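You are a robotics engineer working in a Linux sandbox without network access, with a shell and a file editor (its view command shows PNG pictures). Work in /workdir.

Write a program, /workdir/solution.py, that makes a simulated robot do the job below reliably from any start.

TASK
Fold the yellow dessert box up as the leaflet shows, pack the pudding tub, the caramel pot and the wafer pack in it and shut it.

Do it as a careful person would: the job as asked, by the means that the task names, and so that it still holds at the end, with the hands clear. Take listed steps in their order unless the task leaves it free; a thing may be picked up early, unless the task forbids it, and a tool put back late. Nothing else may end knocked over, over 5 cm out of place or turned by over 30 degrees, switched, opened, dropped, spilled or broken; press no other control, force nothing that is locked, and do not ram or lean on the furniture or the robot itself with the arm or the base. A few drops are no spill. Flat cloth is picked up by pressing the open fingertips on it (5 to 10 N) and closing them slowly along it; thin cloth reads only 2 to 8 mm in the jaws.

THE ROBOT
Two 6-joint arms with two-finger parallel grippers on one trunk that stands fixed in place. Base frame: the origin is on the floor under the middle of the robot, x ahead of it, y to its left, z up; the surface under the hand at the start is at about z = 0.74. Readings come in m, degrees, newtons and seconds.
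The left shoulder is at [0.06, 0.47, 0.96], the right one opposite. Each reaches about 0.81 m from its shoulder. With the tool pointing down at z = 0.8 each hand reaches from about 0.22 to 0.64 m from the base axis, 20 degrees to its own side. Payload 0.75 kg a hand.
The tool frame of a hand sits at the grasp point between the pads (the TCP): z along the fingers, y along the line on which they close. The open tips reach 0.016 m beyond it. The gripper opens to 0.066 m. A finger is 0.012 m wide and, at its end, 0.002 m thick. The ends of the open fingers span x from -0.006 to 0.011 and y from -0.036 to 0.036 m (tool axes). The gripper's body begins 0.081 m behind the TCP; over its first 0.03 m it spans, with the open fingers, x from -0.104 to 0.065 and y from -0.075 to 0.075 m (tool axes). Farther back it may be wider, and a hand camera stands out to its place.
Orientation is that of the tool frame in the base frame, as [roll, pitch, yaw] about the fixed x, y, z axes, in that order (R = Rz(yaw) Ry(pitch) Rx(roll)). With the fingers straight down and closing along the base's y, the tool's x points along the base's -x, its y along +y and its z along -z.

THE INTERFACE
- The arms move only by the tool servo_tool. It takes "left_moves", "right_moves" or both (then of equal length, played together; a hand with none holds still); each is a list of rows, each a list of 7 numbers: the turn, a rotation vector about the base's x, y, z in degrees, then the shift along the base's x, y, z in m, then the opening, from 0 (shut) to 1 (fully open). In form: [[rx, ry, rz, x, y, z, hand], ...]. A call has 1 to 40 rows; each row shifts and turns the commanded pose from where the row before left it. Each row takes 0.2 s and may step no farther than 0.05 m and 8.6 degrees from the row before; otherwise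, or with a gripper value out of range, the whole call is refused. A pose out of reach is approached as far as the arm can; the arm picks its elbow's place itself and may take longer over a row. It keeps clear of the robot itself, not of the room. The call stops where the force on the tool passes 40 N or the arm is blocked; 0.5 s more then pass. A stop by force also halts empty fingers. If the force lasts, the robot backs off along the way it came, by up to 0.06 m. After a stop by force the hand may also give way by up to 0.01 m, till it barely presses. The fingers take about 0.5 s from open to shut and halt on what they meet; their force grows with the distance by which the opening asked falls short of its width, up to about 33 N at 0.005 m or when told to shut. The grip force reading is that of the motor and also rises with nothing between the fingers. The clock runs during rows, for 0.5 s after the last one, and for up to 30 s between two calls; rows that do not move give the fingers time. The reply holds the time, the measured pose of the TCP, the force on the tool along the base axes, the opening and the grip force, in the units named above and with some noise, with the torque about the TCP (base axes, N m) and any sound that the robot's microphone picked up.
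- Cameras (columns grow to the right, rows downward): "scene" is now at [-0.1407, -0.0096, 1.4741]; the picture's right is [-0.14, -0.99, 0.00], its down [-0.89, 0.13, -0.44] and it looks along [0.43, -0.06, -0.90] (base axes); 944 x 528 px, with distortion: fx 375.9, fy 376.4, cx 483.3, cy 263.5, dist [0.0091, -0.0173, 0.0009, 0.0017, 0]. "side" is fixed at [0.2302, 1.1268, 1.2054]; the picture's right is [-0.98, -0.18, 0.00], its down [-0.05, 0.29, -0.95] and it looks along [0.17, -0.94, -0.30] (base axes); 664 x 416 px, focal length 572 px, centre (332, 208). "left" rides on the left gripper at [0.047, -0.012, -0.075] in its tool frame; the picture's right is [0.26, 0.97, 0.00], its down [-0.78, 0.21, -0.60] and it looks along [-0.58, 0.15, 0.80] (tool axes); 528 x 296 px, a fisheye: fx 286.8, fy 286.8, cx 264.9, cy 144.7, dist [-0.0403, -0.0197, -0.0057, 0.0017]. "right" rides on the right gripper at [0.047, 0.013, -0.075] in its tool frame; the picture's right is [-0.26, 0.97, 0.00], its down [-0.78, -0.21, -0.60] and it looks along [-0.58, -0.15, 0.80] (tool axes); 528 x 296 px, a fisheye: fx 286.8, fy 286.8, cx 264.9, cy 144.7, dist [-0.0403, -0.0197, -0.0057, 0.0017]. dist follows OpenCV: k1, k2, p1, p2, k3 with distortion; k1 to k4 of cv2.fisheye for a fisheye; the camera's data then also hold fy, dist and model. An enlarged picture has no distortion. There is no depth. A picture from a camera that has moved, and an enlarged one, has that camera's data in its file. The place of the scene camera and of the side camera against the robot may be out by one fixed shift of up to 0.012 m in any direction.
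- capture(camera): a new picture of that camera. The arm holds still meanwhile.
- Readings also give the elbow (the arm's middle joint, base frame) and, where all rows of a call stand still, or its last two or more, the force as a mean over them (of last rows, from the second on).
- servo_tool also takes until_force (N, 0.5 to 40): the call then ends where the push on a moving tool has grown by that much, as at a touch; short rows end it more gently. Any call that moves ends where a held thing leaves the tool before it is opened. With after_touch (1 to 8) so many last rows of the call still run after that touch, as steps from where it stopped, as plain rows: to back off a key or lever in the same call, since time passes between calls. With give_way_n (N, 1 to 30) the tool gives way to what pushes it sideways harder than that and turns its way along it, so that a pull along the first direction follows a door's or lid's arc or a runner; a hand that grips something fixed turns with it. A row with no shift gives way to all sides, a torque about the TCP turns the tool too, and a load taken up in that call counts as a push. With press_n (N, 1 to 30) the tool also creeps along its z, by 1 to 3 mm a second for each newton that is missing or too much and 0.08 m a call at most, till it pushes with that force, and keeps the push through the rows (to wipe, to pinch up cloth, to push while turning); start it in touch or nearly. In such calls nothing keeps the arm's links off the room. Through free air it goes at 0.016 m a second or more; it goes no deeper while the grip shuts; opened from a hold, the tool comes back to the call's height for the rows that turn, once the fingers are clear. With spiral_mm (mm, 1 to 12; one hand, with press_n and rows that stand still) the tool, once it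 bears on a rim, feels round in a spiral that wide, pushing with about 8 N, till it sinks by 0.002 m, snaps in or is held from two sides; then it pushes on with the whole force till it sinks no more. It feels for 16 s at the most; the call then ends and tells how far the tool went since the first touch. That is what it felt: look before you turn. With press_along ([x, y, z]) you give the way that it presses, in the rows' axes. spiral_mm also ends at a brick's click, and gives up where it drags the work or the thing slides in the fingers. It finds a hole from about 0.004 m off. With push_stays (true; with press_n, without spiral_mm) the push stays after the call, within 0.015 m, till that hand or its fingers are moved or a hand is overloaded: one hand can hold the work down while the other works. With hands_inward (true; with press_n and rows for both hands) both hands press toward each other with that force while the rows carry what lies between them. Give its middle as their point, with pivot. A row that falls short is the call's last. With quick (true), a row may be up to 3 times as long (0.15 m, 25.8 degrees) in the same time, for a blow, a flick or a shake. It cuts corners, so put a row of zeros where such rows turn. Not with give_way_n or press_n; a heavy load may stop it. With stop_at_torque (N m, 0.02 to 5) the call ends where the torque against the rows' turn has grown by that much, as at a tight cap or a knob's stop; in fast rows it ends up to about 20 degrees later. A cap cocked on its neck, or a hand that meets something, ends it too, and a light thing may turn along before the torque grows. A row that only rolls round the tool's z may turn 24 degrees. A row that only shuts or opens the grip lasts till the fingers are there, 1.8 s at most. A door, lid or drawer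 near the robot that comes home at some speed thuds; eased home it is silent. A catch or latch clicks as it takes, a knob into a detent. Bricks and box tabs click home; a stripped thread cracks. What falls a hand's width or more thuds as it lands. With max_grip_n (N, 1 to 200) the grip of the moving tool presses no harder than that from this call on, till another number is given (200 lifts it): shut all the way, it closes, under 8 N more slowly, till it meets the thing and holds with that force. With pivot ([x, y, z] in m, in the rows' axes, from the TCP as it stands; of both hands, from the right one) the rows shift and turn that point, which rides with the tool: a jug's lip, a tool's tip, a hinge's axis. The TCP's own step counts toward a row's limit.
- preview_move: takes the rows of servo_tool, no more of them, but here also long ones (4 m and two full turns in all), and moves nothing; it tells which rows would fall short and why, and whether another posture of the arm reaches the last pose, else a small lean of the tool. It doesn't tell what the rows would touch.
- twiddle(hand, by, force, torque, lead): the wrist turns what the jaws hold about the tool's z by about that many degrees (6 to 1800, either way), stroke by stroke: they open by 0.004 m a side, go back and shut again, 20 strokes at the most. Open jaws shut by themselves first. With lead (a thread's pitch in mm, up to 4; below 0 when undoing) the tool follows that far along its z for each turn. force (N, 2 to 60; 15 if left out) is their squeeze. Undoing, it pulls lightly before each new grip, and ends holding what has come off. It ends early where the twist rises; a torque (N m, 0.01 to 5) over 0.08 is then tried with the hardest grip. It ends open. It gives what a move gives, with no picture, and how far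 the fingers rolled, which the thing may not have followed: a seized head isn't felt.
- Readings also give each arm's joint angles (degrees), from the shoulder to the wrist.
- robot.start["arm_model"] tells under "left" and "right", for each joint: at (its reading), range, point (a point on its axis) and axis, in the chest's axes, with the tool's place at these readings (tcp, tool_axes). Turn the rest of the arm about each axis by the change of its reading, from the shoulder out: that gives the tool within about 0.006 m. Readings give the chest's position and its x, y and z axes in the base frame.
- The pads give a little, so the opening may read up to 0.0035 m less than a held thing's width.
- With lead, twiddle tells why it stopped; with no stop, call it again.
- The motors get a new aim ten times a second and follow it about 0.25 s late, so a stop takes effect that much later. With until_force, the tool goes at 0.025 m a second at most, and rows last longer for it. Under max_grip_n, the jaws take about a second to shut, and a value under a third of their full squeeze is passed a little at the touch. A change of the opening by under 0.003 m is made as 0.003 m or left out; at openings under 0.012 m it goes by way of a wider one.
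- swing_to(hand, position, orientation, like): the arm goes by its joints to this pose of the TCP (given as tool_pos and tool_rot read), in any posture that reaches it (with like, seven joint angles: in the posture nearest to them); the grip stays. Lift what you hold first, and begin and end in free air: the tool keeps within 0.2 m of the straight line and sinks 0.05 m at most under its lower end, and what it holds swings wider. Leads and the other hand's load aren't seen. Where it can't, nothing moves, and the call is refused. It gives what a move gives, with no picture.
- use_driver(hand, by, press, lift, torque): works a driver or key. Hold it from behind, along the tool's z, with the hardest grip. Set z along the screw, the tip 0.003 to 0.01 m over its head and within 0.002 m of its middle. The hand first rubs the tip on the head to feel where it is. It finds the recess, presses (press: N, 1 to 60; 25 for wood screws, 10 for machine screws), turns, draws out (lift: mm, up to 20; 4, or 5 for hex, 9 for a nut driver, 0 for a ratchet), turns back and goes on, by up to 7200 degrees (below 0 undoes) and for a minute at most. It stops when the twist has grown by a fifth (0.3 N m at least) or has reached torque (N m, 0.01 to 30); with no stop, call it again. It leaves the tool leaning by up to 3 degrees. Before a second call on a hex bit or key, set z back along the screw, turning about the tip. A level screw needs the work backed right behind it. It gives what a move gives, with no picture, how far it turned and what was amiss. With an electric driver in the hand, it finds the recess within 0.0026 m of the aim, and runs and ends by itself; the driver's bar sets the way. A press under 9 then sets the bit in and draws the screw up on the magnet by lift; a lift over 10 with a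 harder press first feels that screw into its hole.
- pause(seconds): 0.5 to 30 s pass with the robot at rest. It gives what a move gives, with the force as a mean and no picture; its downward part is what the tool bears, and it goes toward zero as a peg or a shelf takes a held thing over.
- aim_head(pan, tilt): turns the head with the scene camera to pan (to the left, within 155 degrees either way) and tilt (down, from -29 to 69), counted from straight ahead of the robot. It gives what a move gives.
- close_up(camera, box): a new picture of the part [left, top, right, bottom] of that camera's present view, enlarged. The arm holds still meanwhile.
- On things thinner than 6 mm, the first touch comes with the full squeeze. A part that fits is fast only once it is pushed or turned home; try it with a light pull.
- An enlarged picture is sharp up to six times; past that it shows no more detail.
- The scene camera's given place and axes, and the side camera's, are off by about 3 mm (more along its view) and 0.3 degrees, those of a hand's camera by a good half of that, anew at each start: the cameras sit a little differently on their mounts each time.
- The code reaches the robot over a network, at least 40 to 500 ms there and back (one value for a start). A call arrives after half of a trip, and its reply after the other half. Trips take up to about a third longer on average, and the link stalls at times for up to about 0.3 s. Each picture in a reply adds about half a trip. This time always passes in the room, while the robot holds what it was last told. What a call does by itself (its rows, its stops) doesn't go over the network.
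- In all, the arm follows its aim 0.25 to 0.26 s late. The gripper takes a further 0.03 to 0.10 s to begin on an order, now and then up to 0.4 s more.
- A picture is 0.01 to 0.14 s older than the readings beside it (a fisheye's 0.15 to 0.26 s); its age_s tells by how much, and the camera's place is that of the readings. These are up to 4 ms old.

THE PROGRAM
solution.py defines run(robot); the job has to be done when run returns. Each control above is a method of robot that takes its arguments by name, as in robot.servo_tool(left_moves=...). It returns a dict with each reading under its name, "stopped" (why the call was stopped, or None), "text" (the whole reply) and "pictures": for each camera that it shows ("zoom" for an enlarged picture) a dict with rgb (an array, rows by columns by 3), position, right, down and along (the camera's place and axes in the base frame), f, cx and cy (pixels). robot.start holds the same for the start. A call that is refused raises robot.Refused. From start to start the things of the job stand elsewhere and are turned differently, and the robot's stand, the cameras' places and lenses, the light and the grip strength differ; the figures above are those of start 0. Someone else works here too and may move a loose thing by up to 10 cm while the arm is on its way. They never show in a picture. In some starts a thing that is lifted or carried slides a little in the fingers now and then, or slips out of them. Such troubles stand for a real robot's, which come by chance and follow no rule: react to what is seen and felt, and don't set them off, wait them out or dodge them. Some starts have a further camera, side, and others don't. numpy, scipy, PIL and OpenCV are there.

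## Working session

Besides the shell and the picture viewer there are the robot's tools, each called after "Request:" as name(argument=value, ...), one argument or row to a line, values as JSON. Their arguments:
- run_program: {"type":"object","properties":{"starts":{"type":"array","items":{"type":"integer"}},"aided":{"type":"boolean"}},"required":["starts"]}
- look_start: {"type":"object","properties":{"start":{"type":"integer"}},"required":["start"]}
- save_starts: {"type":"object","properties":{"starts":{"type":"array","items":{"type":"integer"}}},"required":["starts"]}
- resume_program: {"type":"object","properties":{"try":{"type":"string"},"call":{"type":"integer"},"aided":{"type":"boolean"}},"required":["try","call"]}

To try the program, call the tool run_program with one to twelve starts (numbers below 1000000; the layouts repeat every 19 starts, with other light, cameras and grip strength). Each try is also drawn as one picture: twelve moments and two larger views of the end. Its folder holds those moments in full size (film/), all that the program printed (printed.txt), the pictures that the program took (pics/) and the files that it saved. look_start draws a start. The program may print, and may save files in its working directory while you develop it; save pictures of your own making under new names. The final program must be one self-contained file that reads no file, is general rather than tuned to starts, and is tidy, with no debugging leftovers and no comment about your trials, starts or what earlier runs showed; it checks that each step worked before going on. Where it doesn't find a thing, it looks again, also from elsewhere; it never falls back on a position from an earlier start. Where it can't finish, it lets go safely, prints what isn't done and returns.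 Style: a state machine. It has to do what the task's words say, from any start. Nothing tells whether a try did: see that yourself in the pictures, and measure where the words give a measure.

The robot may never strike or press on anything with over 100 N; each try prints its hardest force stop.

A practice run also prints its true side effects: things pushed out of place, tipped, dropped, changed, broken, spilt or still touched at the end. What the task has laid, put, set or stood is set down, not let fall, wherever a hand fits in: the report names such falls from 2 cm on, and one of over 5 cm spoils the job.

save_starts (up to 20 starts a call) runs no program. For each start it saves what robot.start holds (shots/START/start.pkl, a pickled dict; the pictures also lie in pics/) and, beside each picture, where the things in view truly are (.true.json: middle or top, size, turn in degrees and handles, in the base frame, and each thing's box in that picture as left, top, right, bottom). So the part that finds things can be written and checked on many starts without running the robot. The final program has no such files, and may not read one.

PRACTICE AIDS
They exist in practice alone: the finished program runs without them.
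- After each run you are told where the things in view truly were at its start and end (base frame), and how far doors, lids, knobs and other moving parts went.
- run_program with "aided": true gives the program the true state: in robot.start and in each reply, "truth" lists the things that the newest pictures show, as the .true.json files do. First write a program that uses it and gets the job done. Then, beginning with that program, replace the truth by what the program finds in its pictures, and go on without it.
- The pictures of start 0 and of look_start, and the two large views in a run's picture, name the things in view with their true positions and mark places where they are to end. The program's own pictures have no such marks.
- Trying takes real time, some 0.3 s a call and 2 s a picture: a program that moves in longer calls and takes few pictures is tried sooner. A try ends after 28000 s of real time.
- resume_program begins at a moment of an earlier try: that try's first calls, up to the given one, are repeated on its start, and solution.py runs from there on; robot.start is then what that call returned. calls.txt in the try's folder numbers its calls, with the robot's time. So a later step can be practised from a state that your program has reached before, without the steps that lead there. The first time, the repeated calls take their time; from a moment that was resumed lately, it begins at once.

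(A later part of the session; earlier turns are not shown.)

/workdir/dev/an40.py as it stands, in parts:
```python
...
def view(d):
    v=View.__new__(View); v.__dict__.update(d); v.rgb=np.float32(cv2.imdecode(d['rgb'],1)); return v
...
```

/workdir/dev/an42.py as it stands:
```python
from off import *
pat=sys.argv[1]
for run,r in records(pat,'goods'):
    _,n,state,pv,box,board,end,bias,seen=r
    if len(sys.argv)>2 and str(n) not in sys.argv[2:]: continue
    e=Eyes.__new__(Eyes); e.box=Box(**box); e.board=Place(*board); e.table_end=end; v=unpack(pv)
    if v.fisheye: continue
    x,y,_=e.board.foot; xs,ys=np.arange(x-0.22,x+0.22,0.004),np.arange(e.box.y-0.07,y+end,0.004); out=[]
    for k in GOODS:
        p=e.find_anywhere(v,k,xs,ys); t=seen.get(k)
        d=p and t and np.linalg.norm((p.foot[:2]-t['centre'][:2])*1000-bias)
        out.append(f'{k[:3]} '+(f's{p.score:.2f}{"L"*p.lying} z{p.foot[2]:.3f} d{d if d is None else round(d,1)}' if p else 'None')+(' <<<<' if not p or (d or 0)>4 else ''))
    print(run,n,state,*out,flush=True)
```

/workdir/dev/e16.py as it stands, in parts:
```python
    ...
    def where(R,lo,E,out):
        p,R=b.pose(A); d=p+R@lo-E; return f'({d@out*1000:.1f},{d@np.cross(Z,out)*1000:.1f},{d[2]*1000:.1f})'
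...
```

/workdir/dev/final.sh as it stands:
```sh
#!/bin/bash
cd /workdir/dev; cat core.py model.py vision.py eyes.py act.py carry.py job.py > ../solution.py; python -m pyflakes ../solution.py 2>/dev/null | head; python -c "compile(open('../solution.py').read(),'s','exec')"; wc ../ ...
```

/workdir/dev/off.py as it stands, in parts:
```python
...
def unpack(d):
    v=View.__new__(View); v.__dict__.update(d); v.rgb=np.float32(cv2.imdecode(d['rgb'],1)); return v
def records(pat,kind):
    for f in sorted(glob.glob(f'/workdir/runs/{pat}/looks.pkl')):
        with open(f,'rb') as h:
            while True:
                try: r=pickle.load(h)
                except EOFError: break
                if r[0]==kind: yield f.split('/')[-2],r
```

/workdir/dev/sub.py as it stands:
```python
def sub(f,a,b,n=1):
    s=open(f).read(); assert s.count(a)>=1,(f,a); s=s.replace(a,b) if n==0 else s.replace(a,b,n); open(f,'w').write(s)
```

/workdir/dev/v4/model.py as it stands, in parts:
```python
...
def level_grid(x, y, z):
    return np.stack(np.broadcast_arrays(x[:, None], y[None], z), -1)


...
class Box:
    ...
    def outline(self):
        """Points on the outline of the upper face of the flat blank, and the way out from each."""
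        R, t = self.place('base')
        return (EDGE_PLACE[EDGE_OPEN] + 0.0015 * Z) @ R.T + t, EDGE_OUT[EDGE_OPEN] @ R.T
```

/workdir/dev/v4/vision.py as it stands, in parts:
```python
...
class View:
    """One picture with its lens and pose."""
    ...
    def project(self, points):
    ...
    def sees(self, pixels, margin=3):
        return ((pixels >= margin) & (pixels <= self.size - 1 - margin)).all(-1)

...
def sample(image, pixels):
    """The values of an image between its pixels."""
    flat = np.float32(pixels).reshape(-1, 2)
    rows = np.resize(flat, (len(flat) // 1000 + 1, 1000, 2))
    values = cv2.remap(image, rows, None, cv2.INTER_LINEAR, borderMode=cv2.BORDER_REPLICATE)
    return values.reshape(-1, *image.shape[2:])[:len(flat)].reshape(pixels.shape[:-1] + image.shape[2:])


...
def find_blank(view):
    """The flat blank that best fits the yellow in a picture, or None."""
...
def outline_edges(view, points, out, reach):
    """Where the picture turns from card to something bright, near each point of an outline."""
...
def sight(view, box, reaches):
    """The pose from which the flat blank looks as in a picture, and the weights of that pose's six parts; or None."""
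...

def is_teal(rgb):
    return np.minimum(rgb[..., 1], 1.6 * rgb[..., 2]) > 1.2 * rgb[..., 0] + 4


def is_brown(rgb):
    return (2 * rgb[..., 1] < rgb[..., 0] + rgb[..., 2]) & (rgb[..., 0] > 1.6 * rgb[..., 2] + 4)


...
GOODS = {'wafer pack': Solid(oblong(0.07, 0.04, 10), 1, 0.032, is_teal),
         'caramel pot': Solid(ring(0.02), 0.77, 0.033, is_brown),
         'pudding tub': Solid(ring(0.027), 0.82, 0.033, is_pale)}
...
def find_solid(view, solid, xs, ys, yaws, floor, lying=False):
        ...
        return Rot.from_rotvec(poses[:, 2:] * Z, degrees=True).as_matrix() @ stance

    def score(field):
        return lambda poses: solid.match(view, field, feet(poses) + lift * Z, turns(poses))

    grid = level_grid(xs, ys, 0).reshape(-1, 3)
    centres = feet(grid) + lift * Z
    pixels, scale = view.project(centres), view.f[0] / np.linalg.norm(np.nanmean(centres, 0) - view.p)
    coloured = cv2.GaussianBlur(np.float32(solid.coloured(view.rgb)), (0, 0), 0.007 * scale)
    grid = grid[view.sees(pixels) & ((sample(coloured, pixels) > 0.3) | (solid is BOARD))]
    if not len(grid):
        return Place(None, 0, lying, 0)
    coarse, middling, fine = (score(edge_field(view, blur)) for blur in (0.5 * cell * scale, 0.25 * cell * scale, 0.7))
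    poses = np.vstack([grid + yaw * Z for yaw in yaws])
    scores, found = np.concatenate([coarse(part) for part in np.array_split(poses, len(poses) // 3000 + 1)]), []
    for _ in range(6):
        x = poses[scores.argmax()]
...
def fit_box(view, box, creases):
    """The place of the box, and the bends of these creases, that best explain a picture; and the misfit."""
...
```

```bash
cd /workdir/dev; cat an44.py | head -30; cat off.py | head -30; PYTHONPATH=. python - <<'E'
from sub import sub
sub('vision.py',"def is_teal(rgb):",'''def balanced(rgb):
    """A picture without its colour cast, which shows in the palest parts that are not burnt out."""
    pale = np.where(rgb.max(-1) < 250, rgb.min(-1), 0)
    white = np.median(rgb[pale >= np.percentile(pale, 80)], axis=0) + 1
    return rgb * white.mean() / white


def is_teal(rgb):''')
sub('vision.py',"solid.coloured(view.rgb))","solid.coloured(balanced(view.rgb)))")
E
./final.sh; python unused.py
```

```text
from an43 import *
bad=[];S={k:[] for k in GOODS}
for f in sorted(glob.glob('../shots/*/pics/000_scene.png')):
    v=load(f[:-4]); T={t['name']:t for t in json.load(open(f[:-4]+'.true.json'))['things']}; st=f.split('/')[2]
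    b=find_blank(v); t=T['yellow dessert box']
    if not b or np.hypot(b.x-t['centre'][0],b.y-t['centre'][1])>0.025: print(st,'blank',b and (b.x,b.y,b.yaw),t['centre'])
    for k,s in GOODS.items():
        if k not in T: continue
        c=np.array(T[k]['centre']); scale=v.f[0]/np.linalg.norm(c-v.p)
        col=cv2.GaussianBlur(np.float32(s.coloured(v.rgb)),(0,0),0.007*scale)
        m=sample(col,v.project(level_grid(c[0]+np.arange(-.008,.009,.004),c[1]+np.arange(-.008,.009,.004),c[2]))).max(); S[k].append(m)
        if m<0.5: print(st,k,round(float(m),2))
for k in S: print(k,np.round(np.percentile(S[k],[0,5,50]),2).tolist())
"""offline helpers: records from looks.pkl"""
import pickle,glob,cv2,numpy as np,os,sys
src=''.join(open(f'/workdir/dev/{f}.py').read() for f in('core','model','vision','eyes','act','carry','job')); exec(src)
np.set_printoptions(precision=1,suppress=True,linewidth=200)
def unpack(d):
    v=View.__new__(View); v.__dict__.update(d); v.rgb=np.float32(cv2.imdecode(d['rgb'],1)); return v
def records(pat,kind):
    for f in sorted(glob.glob(f'/workdir/runs/{pat}/looks.pkl')):
        with open(f,'rb') as h:
            while True:
                try: r=pickle.load(h)
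                except EOFError: break
                if r[0]==kind: yield f.split('/')[-2],r
 1958 12508 98080 ../solution.py
undefined set()
```

```bash
cd /workdir/dev; cat > an51.py <<'E'
from off import *
import json,warnings; warnings.simplefilter('ignore')
def load(b):
    d=json.load(open(b+'.json')); d['rgb']=cv2.imread(b+'.png')[...,::-1]; return View(d)
# 1. colour share at the true places, all cameras of the saved starts, also with added casts
CASTS={'none':(1,1,1),'cyan':(.88,1.03,1.05),'green':(.94,1.08,.94),'warm':(1.1,1,.86),'magenta':(1.06,.92,1.06)}
S={}
for f in sorted(glob.glob('../shots/*/pics/000_scene.png')):
    v=load(f[:-4]); T={t['name']:t for t in json.load(open(f[:-4]+'.true.json'))['things']}
    for cn,c in CASTS.items():
        raw=np.clip(v.rgb*np.float32(c),0,255); bal=balanced(raw)
        for k,s in GOODS.items():
            if k not in T: continue
            p=np.array(T[k]['centre']); scale=v.f[0]/np.linalg.norm(p-v.p); px=v.project(level_grid(p[0]+np.arange(-.008,.009,.004),p[1]+np.arange(-.008,.009,.004),p[2]))
            S.setdefault((cn,k),[]).append([sample(cv2.GaussianBlur(np.float32(s.coloured(im)),(0,0),0.007*scale),px).max() for im in(raw,bal)])
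for cn in CASTS: print(cn,*[f'{k[:3]} missed raw {(np.array(S[cn,k])[:,0]<.3).sum()} bal {(np.array(S[cn,k])[:,1]<.3).sum()} of {len(S[cn,k])} (min {np.array(S[cn,k])[:,1].min():.2f});' for k in GOODS])
# 2. stored hand looks
n=collections.Counter(); low=[]
for run,r in records('0[6-9]*','hand'):
    _,i,name,pv,place,bias,seen=r; v=unpack(pv); t=seen.get(name)
    if not t: continue
    p=np.array(t['centre'])+np.r_[bias/1000,0]; px=v.project(level_grid(p[0]+np.arange(-.008,.009,.004),p[1]+np.arange(-.008,.009,.004),p[2]))
    if not v.sees(px).all() or np.linalg.norm(p[:2]-place[0][:2])>.012: continue
    m=[sample(cv2.GaussianBlur(np.float32(GOODS[name].coloured(im)),(0,0),0.007*v.f[0]/np.linalg.norm(p-v.p)),px).max() for im in(v.rgb,balanced(v.rgb))]; n[name]+=1
    if min(m)<.6: low.append((run,i,name[:3],np.round(m,2).tolist()))
print(dict(n),low)
for i in (441,447,454,460,466,472):
    im=np.float32(cv2.imread(f'../runs/091_start175/pics/{i}_left.png')[...,::-1]); print(i,int(is_brown(im).sum()),int(is_brown(balanced(im)).sum()),end=' | ')
E
timeout 560 python an51.py 2>&1 | tail -12
```

```text
none waf missed raw 0 bal 0 of 79 (min 0.62); car missed raw 0 bal 0 of 79 (min 0.77); pud missed raw 0 bal 0 of 79 (min 0.98);
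cyan waf missed raw 0 bal 0 of 79 (min 0.61); car missed raw 32 bal 0 of 79 (min 0.74); pud missed raw 0 bal 0 of 79 (min 0.98);
green waf missed raw 0 bal 0 of 79 (min 0.62); car missed raw 61 bal 0 of 79 (min 0.77); pud missed raw 0 bal 0 of 79 (min 0.98);
warm waf missed raw 0 bal 0 of 79 (min 0.61); car missed raw 0 bal 0 of 79 (min 0.77); pud missed raw 4 bal 0 of 79 (min 0.98);
magenta waf missed raw 0 bal 0 of 79 (min 0.62); car missed raw 0 bal 0 of 79 (min 0.77); pud missed raw 0 bal 0 of 79 (min 0.98);
{'pudding tub': 80, 'wafer pack': 79, 'caramel pot': 66} []
441 8 4834 | 447 9 4766 | 454 10 4736 | 460 14 4794 | 466 17 4784 | 472 13 4696 | 
```

```bash
cd /workdir/dev; (OMP_NUM_THREADS=1 timeout 560 python an42.py '07[67]*' > /tmp/a1.txt 2>&1 & OMP_NUM_THREADS=1 timeout 560 python an42.py '08*' > /tmp/a2.txt 2>&1; wait); wc -l /tmp/a1.txt /tmp/a2.txt | head -2; cat /tmp/a1.txt /tmp/a2.txt | grep "<<<<\|Error" | cut -c1-170 | head -20
```

```text
  134 /tmp/a1.txt
   31 /tmp/a2.txt
089_start146 98 clear_space waf s0.84 z0.740 d3.1 car s0.86 z0.740 d1.8 pud s0.73 z0.740 d4.4 <<<<
```

```bash
cd /workdir/dev; grep -n "def calibrate" -A30 eyes.py | cut -c1-150; sed -n '/^def yellowness/,/^class Calibration/p' vision.py | cut -c1-150; grep -n "do not agree" -B22 vision.py | cut -c1-150
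```

```text
40:    def calibrate(self):
41-        """Let all three cameras look at the flat blank, and learn from it where they and the hands truly are."""
42-        shots = [(None, self.close_up(self.box.corners(), corrected=False))]
43-        for arm in self.left, self.right:
44-            for pose in viewpoints(arm, self.box, View(self.robot.start['pictures'][arm.name])):
45-                self.go(arm, pose, wait=6)
46-                shots.append((arm, self.hand_picture(arm)))
47-            park(self, arm)
48-        self.box = self.calibration.refine(self.box, shots)
49-        for arm in self.left, self.right:
50-            arm.correct(self.calibration.errors(arm.name))
51-
52-    def look_at_board(self):
53-        """Find the board, and how far beyond its left end the table goes."""
54-        self.scene = self.picture('scene')
55-        view = self.scene.nudged(self.calibration.errors('scene'))
56-        xs, ys = self.box.x + np.arange(-0.12, 0.12, 0.008), self.box.y + np.arange(-0.3, 0.2, 0.008)
57-        board = find_solid(view, BOARD, xs, ys, np.arange(-8, 9, 2), level(TABLE_TOP))
58-        if board.score < 0.5:
59-            raise Setback('the board is not to be seen')
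60-        self.board, beyond, R = board, BOARD_HALF[1] + np.arange(0.045, 0.3, 0.004), turn(Z, board.yaw)
61-        points = level_grid(np.arange(-0.15, 0.15, 0.005), beyond, 0) @ R.T + board.foot
62-        edge = np.percentile(edge_strength(view, edge_field(view, 1.5), points, R[:, 0]), 40, axis=0)
63-        self.table_end = beyond[np.argmax(edge > min(0.3, 0.8 * edge.max()))]
64-
65-    def on_board(self, xy):
66-        """A place along the board's own axes."""
67-        return (xy[..., :2] - self.board.foot[:2]) @ turn(Z, self.board.yaw)[:2, :2]
68-
69-    def floor(self, xy, margin=0):
70-        """The height of what lies under a place, with the board taken larger by a margin."""
def yellowness(rgb):
    return np.minimum(rgb[..., 0], 1.3 * rgb[..., 1]) - rgb[..., 2]


def is_card(rgb):
    return yellowness(rgb) > 0.45 * rgb[..., 0] + 6


def find_blank(view):
    """The flat blank that best fits the yellow in a picture, or None."""
    x, y, cell = np.arange(0.1, 0.85, 0.004), np.arange(-0.75, 0.65, 0.004), 0.004
    pixels = view.project(level_grid(x, y, BOARD_TOP))
    seen = np.float32(is_card(sample(view.rgb, pixels)) & view.sees(pixels))
    seen, span, best = np.pad(seen, 40), np.arange(-80, 81) * cell, (0, None)
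    for yaw in range(-180, 180, 3):
        shape = np.float32(panel_at(level_grid(span, span, 0) @ turn(Z, yaw)) >= 0)
        fit = cv2.matchTemplate(seen, 2 * shape - cv2.dilate(shape, np.ones((9, 9))), cv2.TM_CCORR) / shape.sum()
        i, j = np.unravel_index(fit.argmax(), fit.shape)
        best = max(best, (fit[i, j], Box(x[0] + (i + 40) * cell, y[0] + (j + 40) * cell, yaw)), key=lambda b: b[0])
    return best[1] if best[0] > 0.7 else None


def outline_edges(view, points, out, reach):
    """Where the picture turns from card to something bright, near each point of an outline."""
    pixels, normal = view.across(points, out, cross(Z, out))
    steps = np.arange(-reach - 3, reach + 3.1, 0.5)
    line = pixels[:, None] + steps[:, None] * normal[:, None]
    yellow, beyond = yellowness(sample(view.rgb, line)), sample(view.rgb, line + 4 * normal[:, None]).max(2)[:, 6:-6]
    inside, drop, slope = yellow[:, 2:-10], yellow[:, 2:-10] - yellow[:, 10:-2], yellow[:, 4:-8] - yellow[:, 8:-4]
    strength = slope * ((drop > 0.55 * inside) & (drop > 30) & (beyond > 0.6 * inside) & view.sees(line[:, 6:-6]))
    i, j = np.arange(len(points)), strength.argmax(1)
    good = (strength[i, j] > 0) & (j > 0) & (j < strength.shape[1] - 1)
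    a, b, c = (slope[i, np.clip(j + k, 0, slope.shape[1] - 1)] for k in (-1, 0, 1))
    offset = steps[6 + j] + 0.25 * np.clip((a - c) / np.minimum(a - 2 * b + c, -1e-6), -1, 1)
    return good, (pixels + offset[:, None] * normal)[good], normal[good]


def sight(view, box, reaches):
    """The pose from which the flat blank looks as in a picture, and the weights of that pose's six parts; or None."""
    points, out = box.outline()
    change, scale = np.zeros(6), np.repeat([0.01, 0.06], 3)
    for reach in reaches:
        good, found, normal = outline_edges(view.nudged(change), points, out, reach)
        if good.sum() < 50:
            return None
        fit = least_squares(lambda c: np.r_[((view.nudged(c).project(points[good]) - found) * normal).sum(1), c / scale * reach / 6],
                            change, loss='cauchy', f_scale=max(0.4, reach / 6), x_scale=scale, xtol=1e-4, ftol=1e-4)
        change = fit.x
    if np.sum(np.abs(fit.fun) < 0.8) < max(50, 0.6 * good.sum()):
        return None
    spread = 0.3 * np.linalg.inv(fit.jac.T @ fit.jac) + np.diag(np.repeat([0.0002, 0.0005], 3) ** 2)
    return view.nudged(change), np.linalg.cholesky(np.linalg.inv(spread)).T


class Calibration:
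134-            back = exp_rot(-shift[2] * Z)
135-            return view.moved(origin + back @ (view.p - origin - shift * [1, 1, 0]), back @ view.R)
136-
137-        def misfit(arm, view, seen, weights, x):
138-            view = posed(arm, view, x)
139-            return weights @ np.r_[view.p - seen.p, log_rot(view.R @ seen.R.T)]
140-
141-        x, known, steps = self.mean, np.linalg.inv(self.covariance), 0.01 * np.eye(43)
142-        for reaches in (40, 28, 18, 10, 5, 3, 3), (12, 6, 4, 3, 3):
143-            sights = [(arm, view, *found) for arm, view in shots if (found := sight(posed(arm, view, x), box, reaches))]
144-            for softness in 300, 30, 10, 5, 5:
145-                H, g, agreeing = known, known @ (x - self.mean), []
146-                for one in sights:
147-                    camera = one[0].name if one[0] else 'scene'
148-                    e, J = misfit(*one, x), np.zeros((6, 43))
149-                    for i in *self.PARTS['blank'], *self.PARTS[camera]:
150-                        J[:, i] = (misfit(*one, x + steps[i]) - e) / 0.01
151-                    weight = 1 / (1 + e @ e / softness ** 2)
152-                    H, g = H + weight * J.T @ J, g + weight * J.T @ e
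153-                    agreeing += [camera] * int(e @ e < 8 ** 2)
154-                x = x - np.linalg.solve(H, g)
155-        if 'scene' not in agreeing or min(agreeing.count('left'), agreeing.count('right')) < 4:
156:            raise Setback('the pictures of the blank do not agree')
```

```bash
cd /workdir/dev; cat > an52.py <<'E'
from off import *
import json,warnings; warnings.simplefilter('ignore')
def load(b):
    d=json.load(open(b+'.json')); d['rgb']=cv2.imread(b+'.png')[...,::-1]; return View(d)
P='../runs/091_start175/pics/'; fs=sorted(glob.glob(P+'*.png')); box=None
for f in fs:
    n=int(os.path.basename(f)[:3])
    if not 88<=n<=176: continue
    v=load(f[:-4])
    if 'zoom' in f:
        b=find_blank(v)
        if b: box=fit_box(v,b,[])[0]; print('\n',n,'box %.3f %.3f %.1f'%(box.x,box.y,box.yaw),end=' ')
    if box and 'scene' not in f:
        o=[]
        for im in v.rgb,balanced(v.rgb):
            w=copy.copy(v); w.rgb=np.float32(im); s=sight(w,box,(40,28,18,10,5,3,3)); o.append('-' if not s else '%d'%outline_edges(s[0],*box.outline(),3)[0].sum())
        print(f'{n}{f[-9:-4].strip("_")[0]}:'+'/'.join(o),end=' ')
E
timeout 500 python an52.py 2>&1 | tail -12
```

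```text
 90 box 0.401 -0.076 2.1 90z:264/271 91z:158/159 
 92 box 0.402 -0.076 2.0 92z:271/272 95l:111/110 97l:141/141 99l:89/89 102l:166/163 105l:152/149 107l:73/74 109l:-/- 112l:165/165 116r:125/131 118r:153/163 120r:87/87 123r:97/97 125r:133/137 127r:96/95 130r:137/140 132r:98/100 
 134 box 0.402 -0.076 1.9 134z:269/271 
 135 box 0.401 -0.076 1.9 135z:270/273 138l:111/111 140l:141/142 142l:90/90 145l:168/166 147l:152/151 149l:73/72 151l:-/61 154l:168/162 157r:125/130 160r:156/164 162r:87/94 164r:97/97 166r:134/139 169r:96/96 171r:138/138 173r:99/100 
 176 box 0.401 -0.076 1.9 176z:269/270 
```

```bash
cd /workdir; md5sum solution.py dev/final_v4.txt; cp solution.py dev/final_v5.txt; mkdir -p dev/v5; ls dev dev/v4; wc -l solution.py
```

```text
7b5d2fc7257fec1d7fa4b245d797a5d6  solution.py
803e1d19654a5a6be66c3631ee69f4ee  dev/final_v4.txt
dev:
act.py
act_v1.py
act_v2.py
an10.py
an11.py
an12.py
an13.py
an14.py
an15.py
an16.py
an17.py
an18.py
an19.py
an20.py
an21.py
an22.py
an23.py
an24.py
an25.py
an26.py
an27.py
an30.py
an31.py
an32.py
an33.py
an34.py
an4.py
an40.py
an41.py
an42.py
an43.py
an44.py
an5.py
an50.py
an51.py
an52.py
an9.py
b.sh
bot.py
carry.py
core.py
core_v1.py
dbg.py
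dbg_v1.py
dry.sh
e1.py
e10.py
e11.py
e12.py
e13.py
e14.py
e15.py
e16.py
e17.py
e18.py
e19.py
e2.py
e20.py
e21.py
e22.py
e23.py
e24.py
e25.py
e26.py
e27.py
e28.py
e29.py
e3.py
e30.py
e31.py
e32.py
e4.py
e5.py
e6.py
e7.py
e8.py
e9.py
eyes.py
fake.py
final.sh
final_v1.txt
final_v2.txt
final_v3.txt
final_v4.txt
final_v5.txt
go.sh
job.py
kin.py
last.sh
lg.sh
lib0.py
looks.py
mk.sh
mkset.py
model.py
mont.py
off.py
ov.py
rect.py
snaps.py
sub.py
unused.py
v076
v087
v3
v4
v5
vis0.py
vision.py

dev/v4:
act.py
carry.py
core.py
dbg.py
eyes.py
job.py
model.py
vision.py
1958 solution.py
```

```bash
cd /workdir; cp dev/{act,carry,core,dbg,eyes,job,model,vision}.py dev/v5/; diff dev/final_v4.txt solution.py
```

```text
742a743,749
> def balanced(rgb):
>     """A picture without its colour cast, which shows in the palest parts that are not burnt out."""
>     pale = np.where(rgb.max(-1) < 250, rgb.min(-1), 0)
>     white = np.median(rgb[pale >= np.percentile(pale, 80)], axis=0) + 1
>     return rgb * white.mean() / white
> 
> 
785c792
<     coloured = cv2.GaussianBlur(np.float32(solid.coloured(view.rgb)), (0, 0), 0.007 * scale)
---
>     coloured = cv2.GaussianBlur(np.float32(solid.coloured(balanced(view.rgb))), (0, 0), 0.007 * scale)
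```

Request:
run_program(
  starts=[175,189,190,191,192,193,194,195,196,197,198,199],
)

```text
start 175: the program ran to its end; ended at 1323 s after 498 calls; force stops 0; side effects: none; picture: runs/092_start175/film.png
truly, at the start (base frame, m): yellow dessert box middle [0.437, -0.106, 0.757], turned -179.0 degrees; pudding tub middle [0.381, 0.14, 0.772], turned 100.0 degrees; yellow dessert box inside top [0.437, -0.107, 0.759], turned -179.0 degrees; caramel pot middle [0.467, 0.185, 0.772], turned 122.0 degrees; wafer pack middle [0.543, 0.254, 0.772], turned -172.0 degrees; yellow dessert box right side middle [0.322, -0.107, 0.757], turned to 0.0 degrees (shut 90.0, open 0.0); yellow dessert box right back ear middle [0.323, -0.197, 0.757], turned to 0.0 degrees (shut 90.0, open 0.0); yellow dessert box right front ear middle [0.321, -0.015, 0.757], turned to -0.0 degrees (shut 90.0, open 0.0); white prep board middle [0.437, -0.107, 0.748], turned -89.0 degrees; yellow dessert box back wall middle [0.438, -0.196, 0.757], turned to -0.0 degrees (shut 90.0, open 0.0); yellow dessert box front wall middle [0.436, -0.015, 0.757], turned to -0.0 degrees (shut 90.0, open 0.0); yellow dessert box wall top middle [0.436, 0.012, 0.757], turned to -0.0 degrees (shut 90.0, open 0.0); yellow dessert box right lid wing middle [0.335, -0.286, 0.757], turned to 0.0 degrees (shut 90.0, open 0.0); yellow dessert box inner wall middle [0.435, 0.039, 0.757], turned to 0.0 degrees (shut 90.0, open 0.0); yellow dessert box lid middle [0.44, -0.282, 0.757], turned to 0.0 degrees (shut 90.0, open 0.0); yellow dessert box left side middle [0.553, -0.104, 0.757], turned to 0.0 degrees (shut 90.0, open 0.0)
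truly, at the end (base frame, m): yellow dessert box middle [0.394, 0.003, 0.757], turned 180.0 degrees; pudding tub middle [0.343, -0.003, 0.775], turned 100.0 degrees; yellow dessert box inside top [0.394, 0.001, 0.759], turned 180.0 degrees; caramel pot middle [0.394, -0.026, 0.775], turned 123.0 degrees; wafer pack middle [0.438, -0.008, 0.775], turned -90.0 degrees; yellow dessert box wall top middle [0.394, 0.066, 0.806], turned to 88.8 degrees (shut 90.0, open 0.0); yellow dessert box right front ear middle [0.332, 0.066, 0.782], turned to 89.6 degrees (shut 90.0, open 0.0); white prep board middle [0.437, -0.107, 0.748], turned -89.0 degrees; yellow dessert box front wall middle [0.394, 0.07, 0.782], turned to 89.4 degrees (shut 90.0, open 0.0); yellow dessert box inner wall middle [0.394, 0.062, 0.782], turned to 90.3 degrees (shut 90.0, open 0.0); yellow dessert box right back ear middle [0.329, -0.06, 0.782], turned to 90.3 degrees (shut 90.0, open 0.0); yellow dessert box back wall middle [0.394, -0.065, 0.782], turned to 87.6 degrees (shut 90.0, open 0.0); yellow dessert box lid flap middle [0.394, 0.058, 0.781], turned to 84.9 degrees (shut 90.0, open 0.0); yellow dessert box left front ear middle [0.456, 0.066, 0.782], turned to 89.6 degrees (shut 90.0, open 0.0); yellow dessert box left back ear middle [0.459, -0.06, 0.782], turned to 90.3 degrees (shut 90.0, open 0.0)
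truly, parts that move: yellow dessert box right side turns from 90 (shut) to 0 (open) degrees: 0 at the start, 0 to 146.7 on the way, 89.7 at the end; yellow dessert box right back ear turns from 90 (shut) to 0 (open) degrees: 0 at the start, -27.8 to 172 on the way, 90.3 at the end; yellow dessert box right front ear turns from 90 (shut) to 0 (open) degrees: -0 at the start, -27.8 to 143.5 on the way, 89.6 at the end; yellow dessert box back wall turns from 90 (shut) to 0 (open) degrees: -0 at the start, -3.4 to 90.7 on the way, 87.6 at the end; yellow dessert box front wall turns from 90 (shut) to 0 (open) degrees: -0 at the start, -0 to 90.9 on the way, 89.4 at the end; yellow dessert box wall top turns from 90 (shut) to 0 (open) degrees: -0 at the start, -0 to 96.5 on the way, 88.8 at the end; yellow dessert box right lid wing turns from 90 (shut) to 0 (open) degrees: 0 at the start, -0.2 to 172 on the way, 94.2 at the end; yellow dessert box inner wall turns from 90 (shut) to 0 (open) degrees: 0 at the start, 0 to 109.4 on the way, 90.3 at the end
calibrate_again: the pictures of the blank do not agree
The box is folded, packed and shut.

start 189: the program ran to its end; ended at 1099 s after 479 calls; force stops 0; side effects: none; picture: runs/092_start189/film.png
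truly, at the start (base frame, m): yellow dessert box middle [0.493, -0.149, 0.757], turned 179.0 degrees; pudding tub middle [0.417, 0.075, 0.772], turned 164.0 degrees; yellow dessert box inside top [0.493, -0.151, 0.759], turned 179.0 degrees; caramel pot middle [0.411, 0.222, 0.772], turned 12.0 degrees; wafer pack middle [0.488, 0.105, 0.772], turned 97.0 degrees; yellow dessert box right side middle [0.378, -0.147, 0.757], turned to 0.0 degrees (shut 90.0, open 0.0); yellow dessert box right front ear middle [0.379, -0.055, 0.757], turned to -0.0 degrees (shut 90.0, open 0.0); yellow dessert box right back ear middle [0.376, -0.237, 0.757], turned to 0.0 degrees (shut 90.0, open 0.0); yellow dessert box front wall middle [0.495, -0.058, 0.757], turned to -0.0 degrees (shut 90.0, open 0.0); white prep board middle [0.493, -0.151, 0.748], turned -91.0 degrees; yellow dessert box wall top middle [0.495, -0.031, 0.757], turned to -0.0 degrees (shut 90.0, open 0.0); yellow dessert box inner wall middle [0.495, -0.004, 0.757], turned to 0.0 degrees (shut 90.0, open 0.0); yellow dessert box back wall middle [0.492, -0.24, 0.757], turned to -0.0 degrees (shut 90.0, open 0.0); yellow dessert box right lid wing middle [0.386, -0.326, 0.757], turned to 0.0 degrees (shut 90.0, open 0.0); yellow dessert box lid middle [0.491, -0.325, 0.757], turned to 0.0 degrees (shut 90.0, open 0.0); yellow dessert box left side middle [0.609, -0.151, 0.757], turned to 0.0 degrees (shut 90.0, open 0.0)
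truly, at the end (base frame, m): yellow dessert box middle [0.424, 0.03, 0.757], turned -180.0 degrees; pudding tub middle [0.371, 0.026, 0.775], turned 164.0 degrees; caramel pot middle [0.419, 0.008, 0.775], turned 13.0 degrees; wafer pack middle [0.471, 0.019, 0.775], turned 91.0 degrees; yellow dessert box right front ear middle [0.362, 0.093, 0.782], turned to 89.6 degrees (shut 90.0, open 0.0); yellow dessert box wall top middle [0.424, 0.094, 0.806], turned to 83.6 degrees (shut 90.0, open 0.0); white prep board middle [0.493, -0.15, 0.748], turned -91.0 degrees; yellow dessert box front wall middle [0.424, 0.097, 0.782], turned to 89.4 degrees (shut 90.0, open 0.0); yellow dessert box inner wall middle [0.424, 0.09, 0.783], turned to 95.5 degrees (shut 90.0, open 0.0); yellow dessert box lid flap middle [0.424, 0.085, 0.782], turned to 85.4 degrees (shut 90.0, open 0.0); yellow dessert box left front ear middle [0.487, 0.094, 0.782], turned to 89.6 degrees (shut 90.0, open 0.0)
truly, parts that move: yellow dessert box right side turns from 90 (shut) to 0 (open) degrees: 0 at the start, -0.6 to 146.9 on the way, 89.7 at the end; yellow dessert box right front ear turns from 90 (shut) to 0 (open) degrees: -0 at the start, -27.9 to 142.2 on the way, 89.6 at the end; yellow dessert box right back ear turns from 90 (shut) to 0 (open) degrees: 0 at the start, -27.9 to 170.8 on the way, 93.9 at the end; yellow dessert box front wall turns from 90 (shut) to 0 (open) degrees: -0 at the start, -0 to 91.2 on the way, 89.4 at the end; yellow dessert box wall top turns from 90 (shut) to 0 (open) degrees: -0 at the start, -0 to 96.6 on the way, 83.6 at the end; yellow dessert box inner wall turns from 90 (shut) to 0 (open) degrees: 0 at the start, 0 to 109.5 on the way, 95.5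 at the end; yellow dessert box back wall turns from 90 (shut) to 0 (open) degrees: -0 at the start, -3.4 to 90.7 on the way, 90.7 at the end; yellow dessert box right lid wing turns from 90 (shut) to 0 (open) degrees: 0 at the start, 0 to 172 on the way, 92.5 at the end
The box is folded, packed and shut.

start 190: the program ran to its end; ended at 1137 s after 477 calls; force stops 0; side effects: none; picture: runs/092_start190/film.png
truly, at the start (base frame, m): yellow dessert box middle [0.397, -0.026, 0.757], turned 180.0 degrees; pudding tub middle [0.434, 0.217, 0.772], turned -55.0 degrees; yellow dessert box inside top [0.397, -0.028, 0.759], turned 180.0 degrees; caramel pot middle [0.306, 0.31, 0.772], turned 4.0 degrees; wafer pack middle [0.524, 0.146, 0.772], turned -74.0 degrees; yellow dessert box right side middle [0.281, -0.025, 0.757], turned to 0.0 degrees (shut 90.0, open 0.0); yellow dessert box right back ear middle [0.28, -0.115, 0.757], turned to 0.0 degrees (shut 90.0, open 0.0); yellow dessert box back wall middle [0.396, -0.117, 0.757], turned to -0.0 degrees (shut 90.0, open 0.0); yellow dessert box right front ear middle [0.282, 0.068, 0.757], turned to -0.0 degrees (shut 90.0, open 0.0); yellow dessert box right lid wing middle [0.29, -0.204, 0.757], turned to 0.0 degrees (shut 90.0, open 0.0); white prep board middle [0.397, -0.028, 0.748], turned -90.0 degrees; yellow dessert box front wall middle [0.397, 0.065, 0.757], turned to -0.0 degrees (shut 90.0, open 0.0); yellow dessert box lid middle [0.395, -0.202, 0.757], turned to 0.0 degrees (shut 90.0, open 0.0); yellow dessert box inner wall middle [0.398, 0.119, 0.757], turned to 0.0 degrees (shut 90.0, open 0.0); yellow dessert box wall top middle [0.398, 0.092, 0.757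], turned to -0.0 degrees (shut 90.0, open 0.0); yellow dessert box left side middle [0.512, -0.027, 0.757], turned to 0.0 degrees (shut 90.0, open 0.0)
truly, at the end (base frame, m): yellow dessert box middle [0.39, 0.007, 0.757], turned -179.0 degrees; pudding tub middle [0.341, 0.003, 0.775], turned -56.0 degrees; yellow dessert box inside top [0.39, 0.006, 0.759], turned -179.0 degrees; caramel pot middle [0.388, -0.021, 0.775], turned 3.0 degrees; wafer pack middle [0.438, -0.007, 0.775], turned -87.0 degrees; yellow dessert box wall top middle [0.389, 0.071, 0.806], turned to 80.8 degrees (shut 90.0, open 0.0); yellow dessert box right front ear middle [0.327, 0.07, 0.782], turned to 89.6 degrees (shut 90.0, open 0.0); yellow dessert box front wall middle [0.389, 0.074, 0.782], turned to 89.5 degrees (shut 90.0, open 0.0); yellow dessert box right back ear middle [0.326, -0.057, 0.782], turned to 90.3 degrees (shut 90.0, open 0.0); yellow dessert box back wall middle [0.391, -0.06, 0.782], turned to 87.6 degrees (shut 90.0, open 0.0); yellow dessert box inner wall middle [0.389, 0.067, 0.783], turned to 98.3 degrees (shut 90.0, open 0.0); yellow dessert box lid flap middle [0.389, 0.063, 0.78], turned to 84.8 degrees (shut 90.0, open 0.0); yellow dessert box left front ear middle [0.452, 0.072, 0.782], turned to 89.6 degrees (shut 90.0, open 0.0); yellow dessert box left back ear middle [0.456, -0.055, 0.782], turned to 90.3 degrees (shut 90.0, open 0.0)
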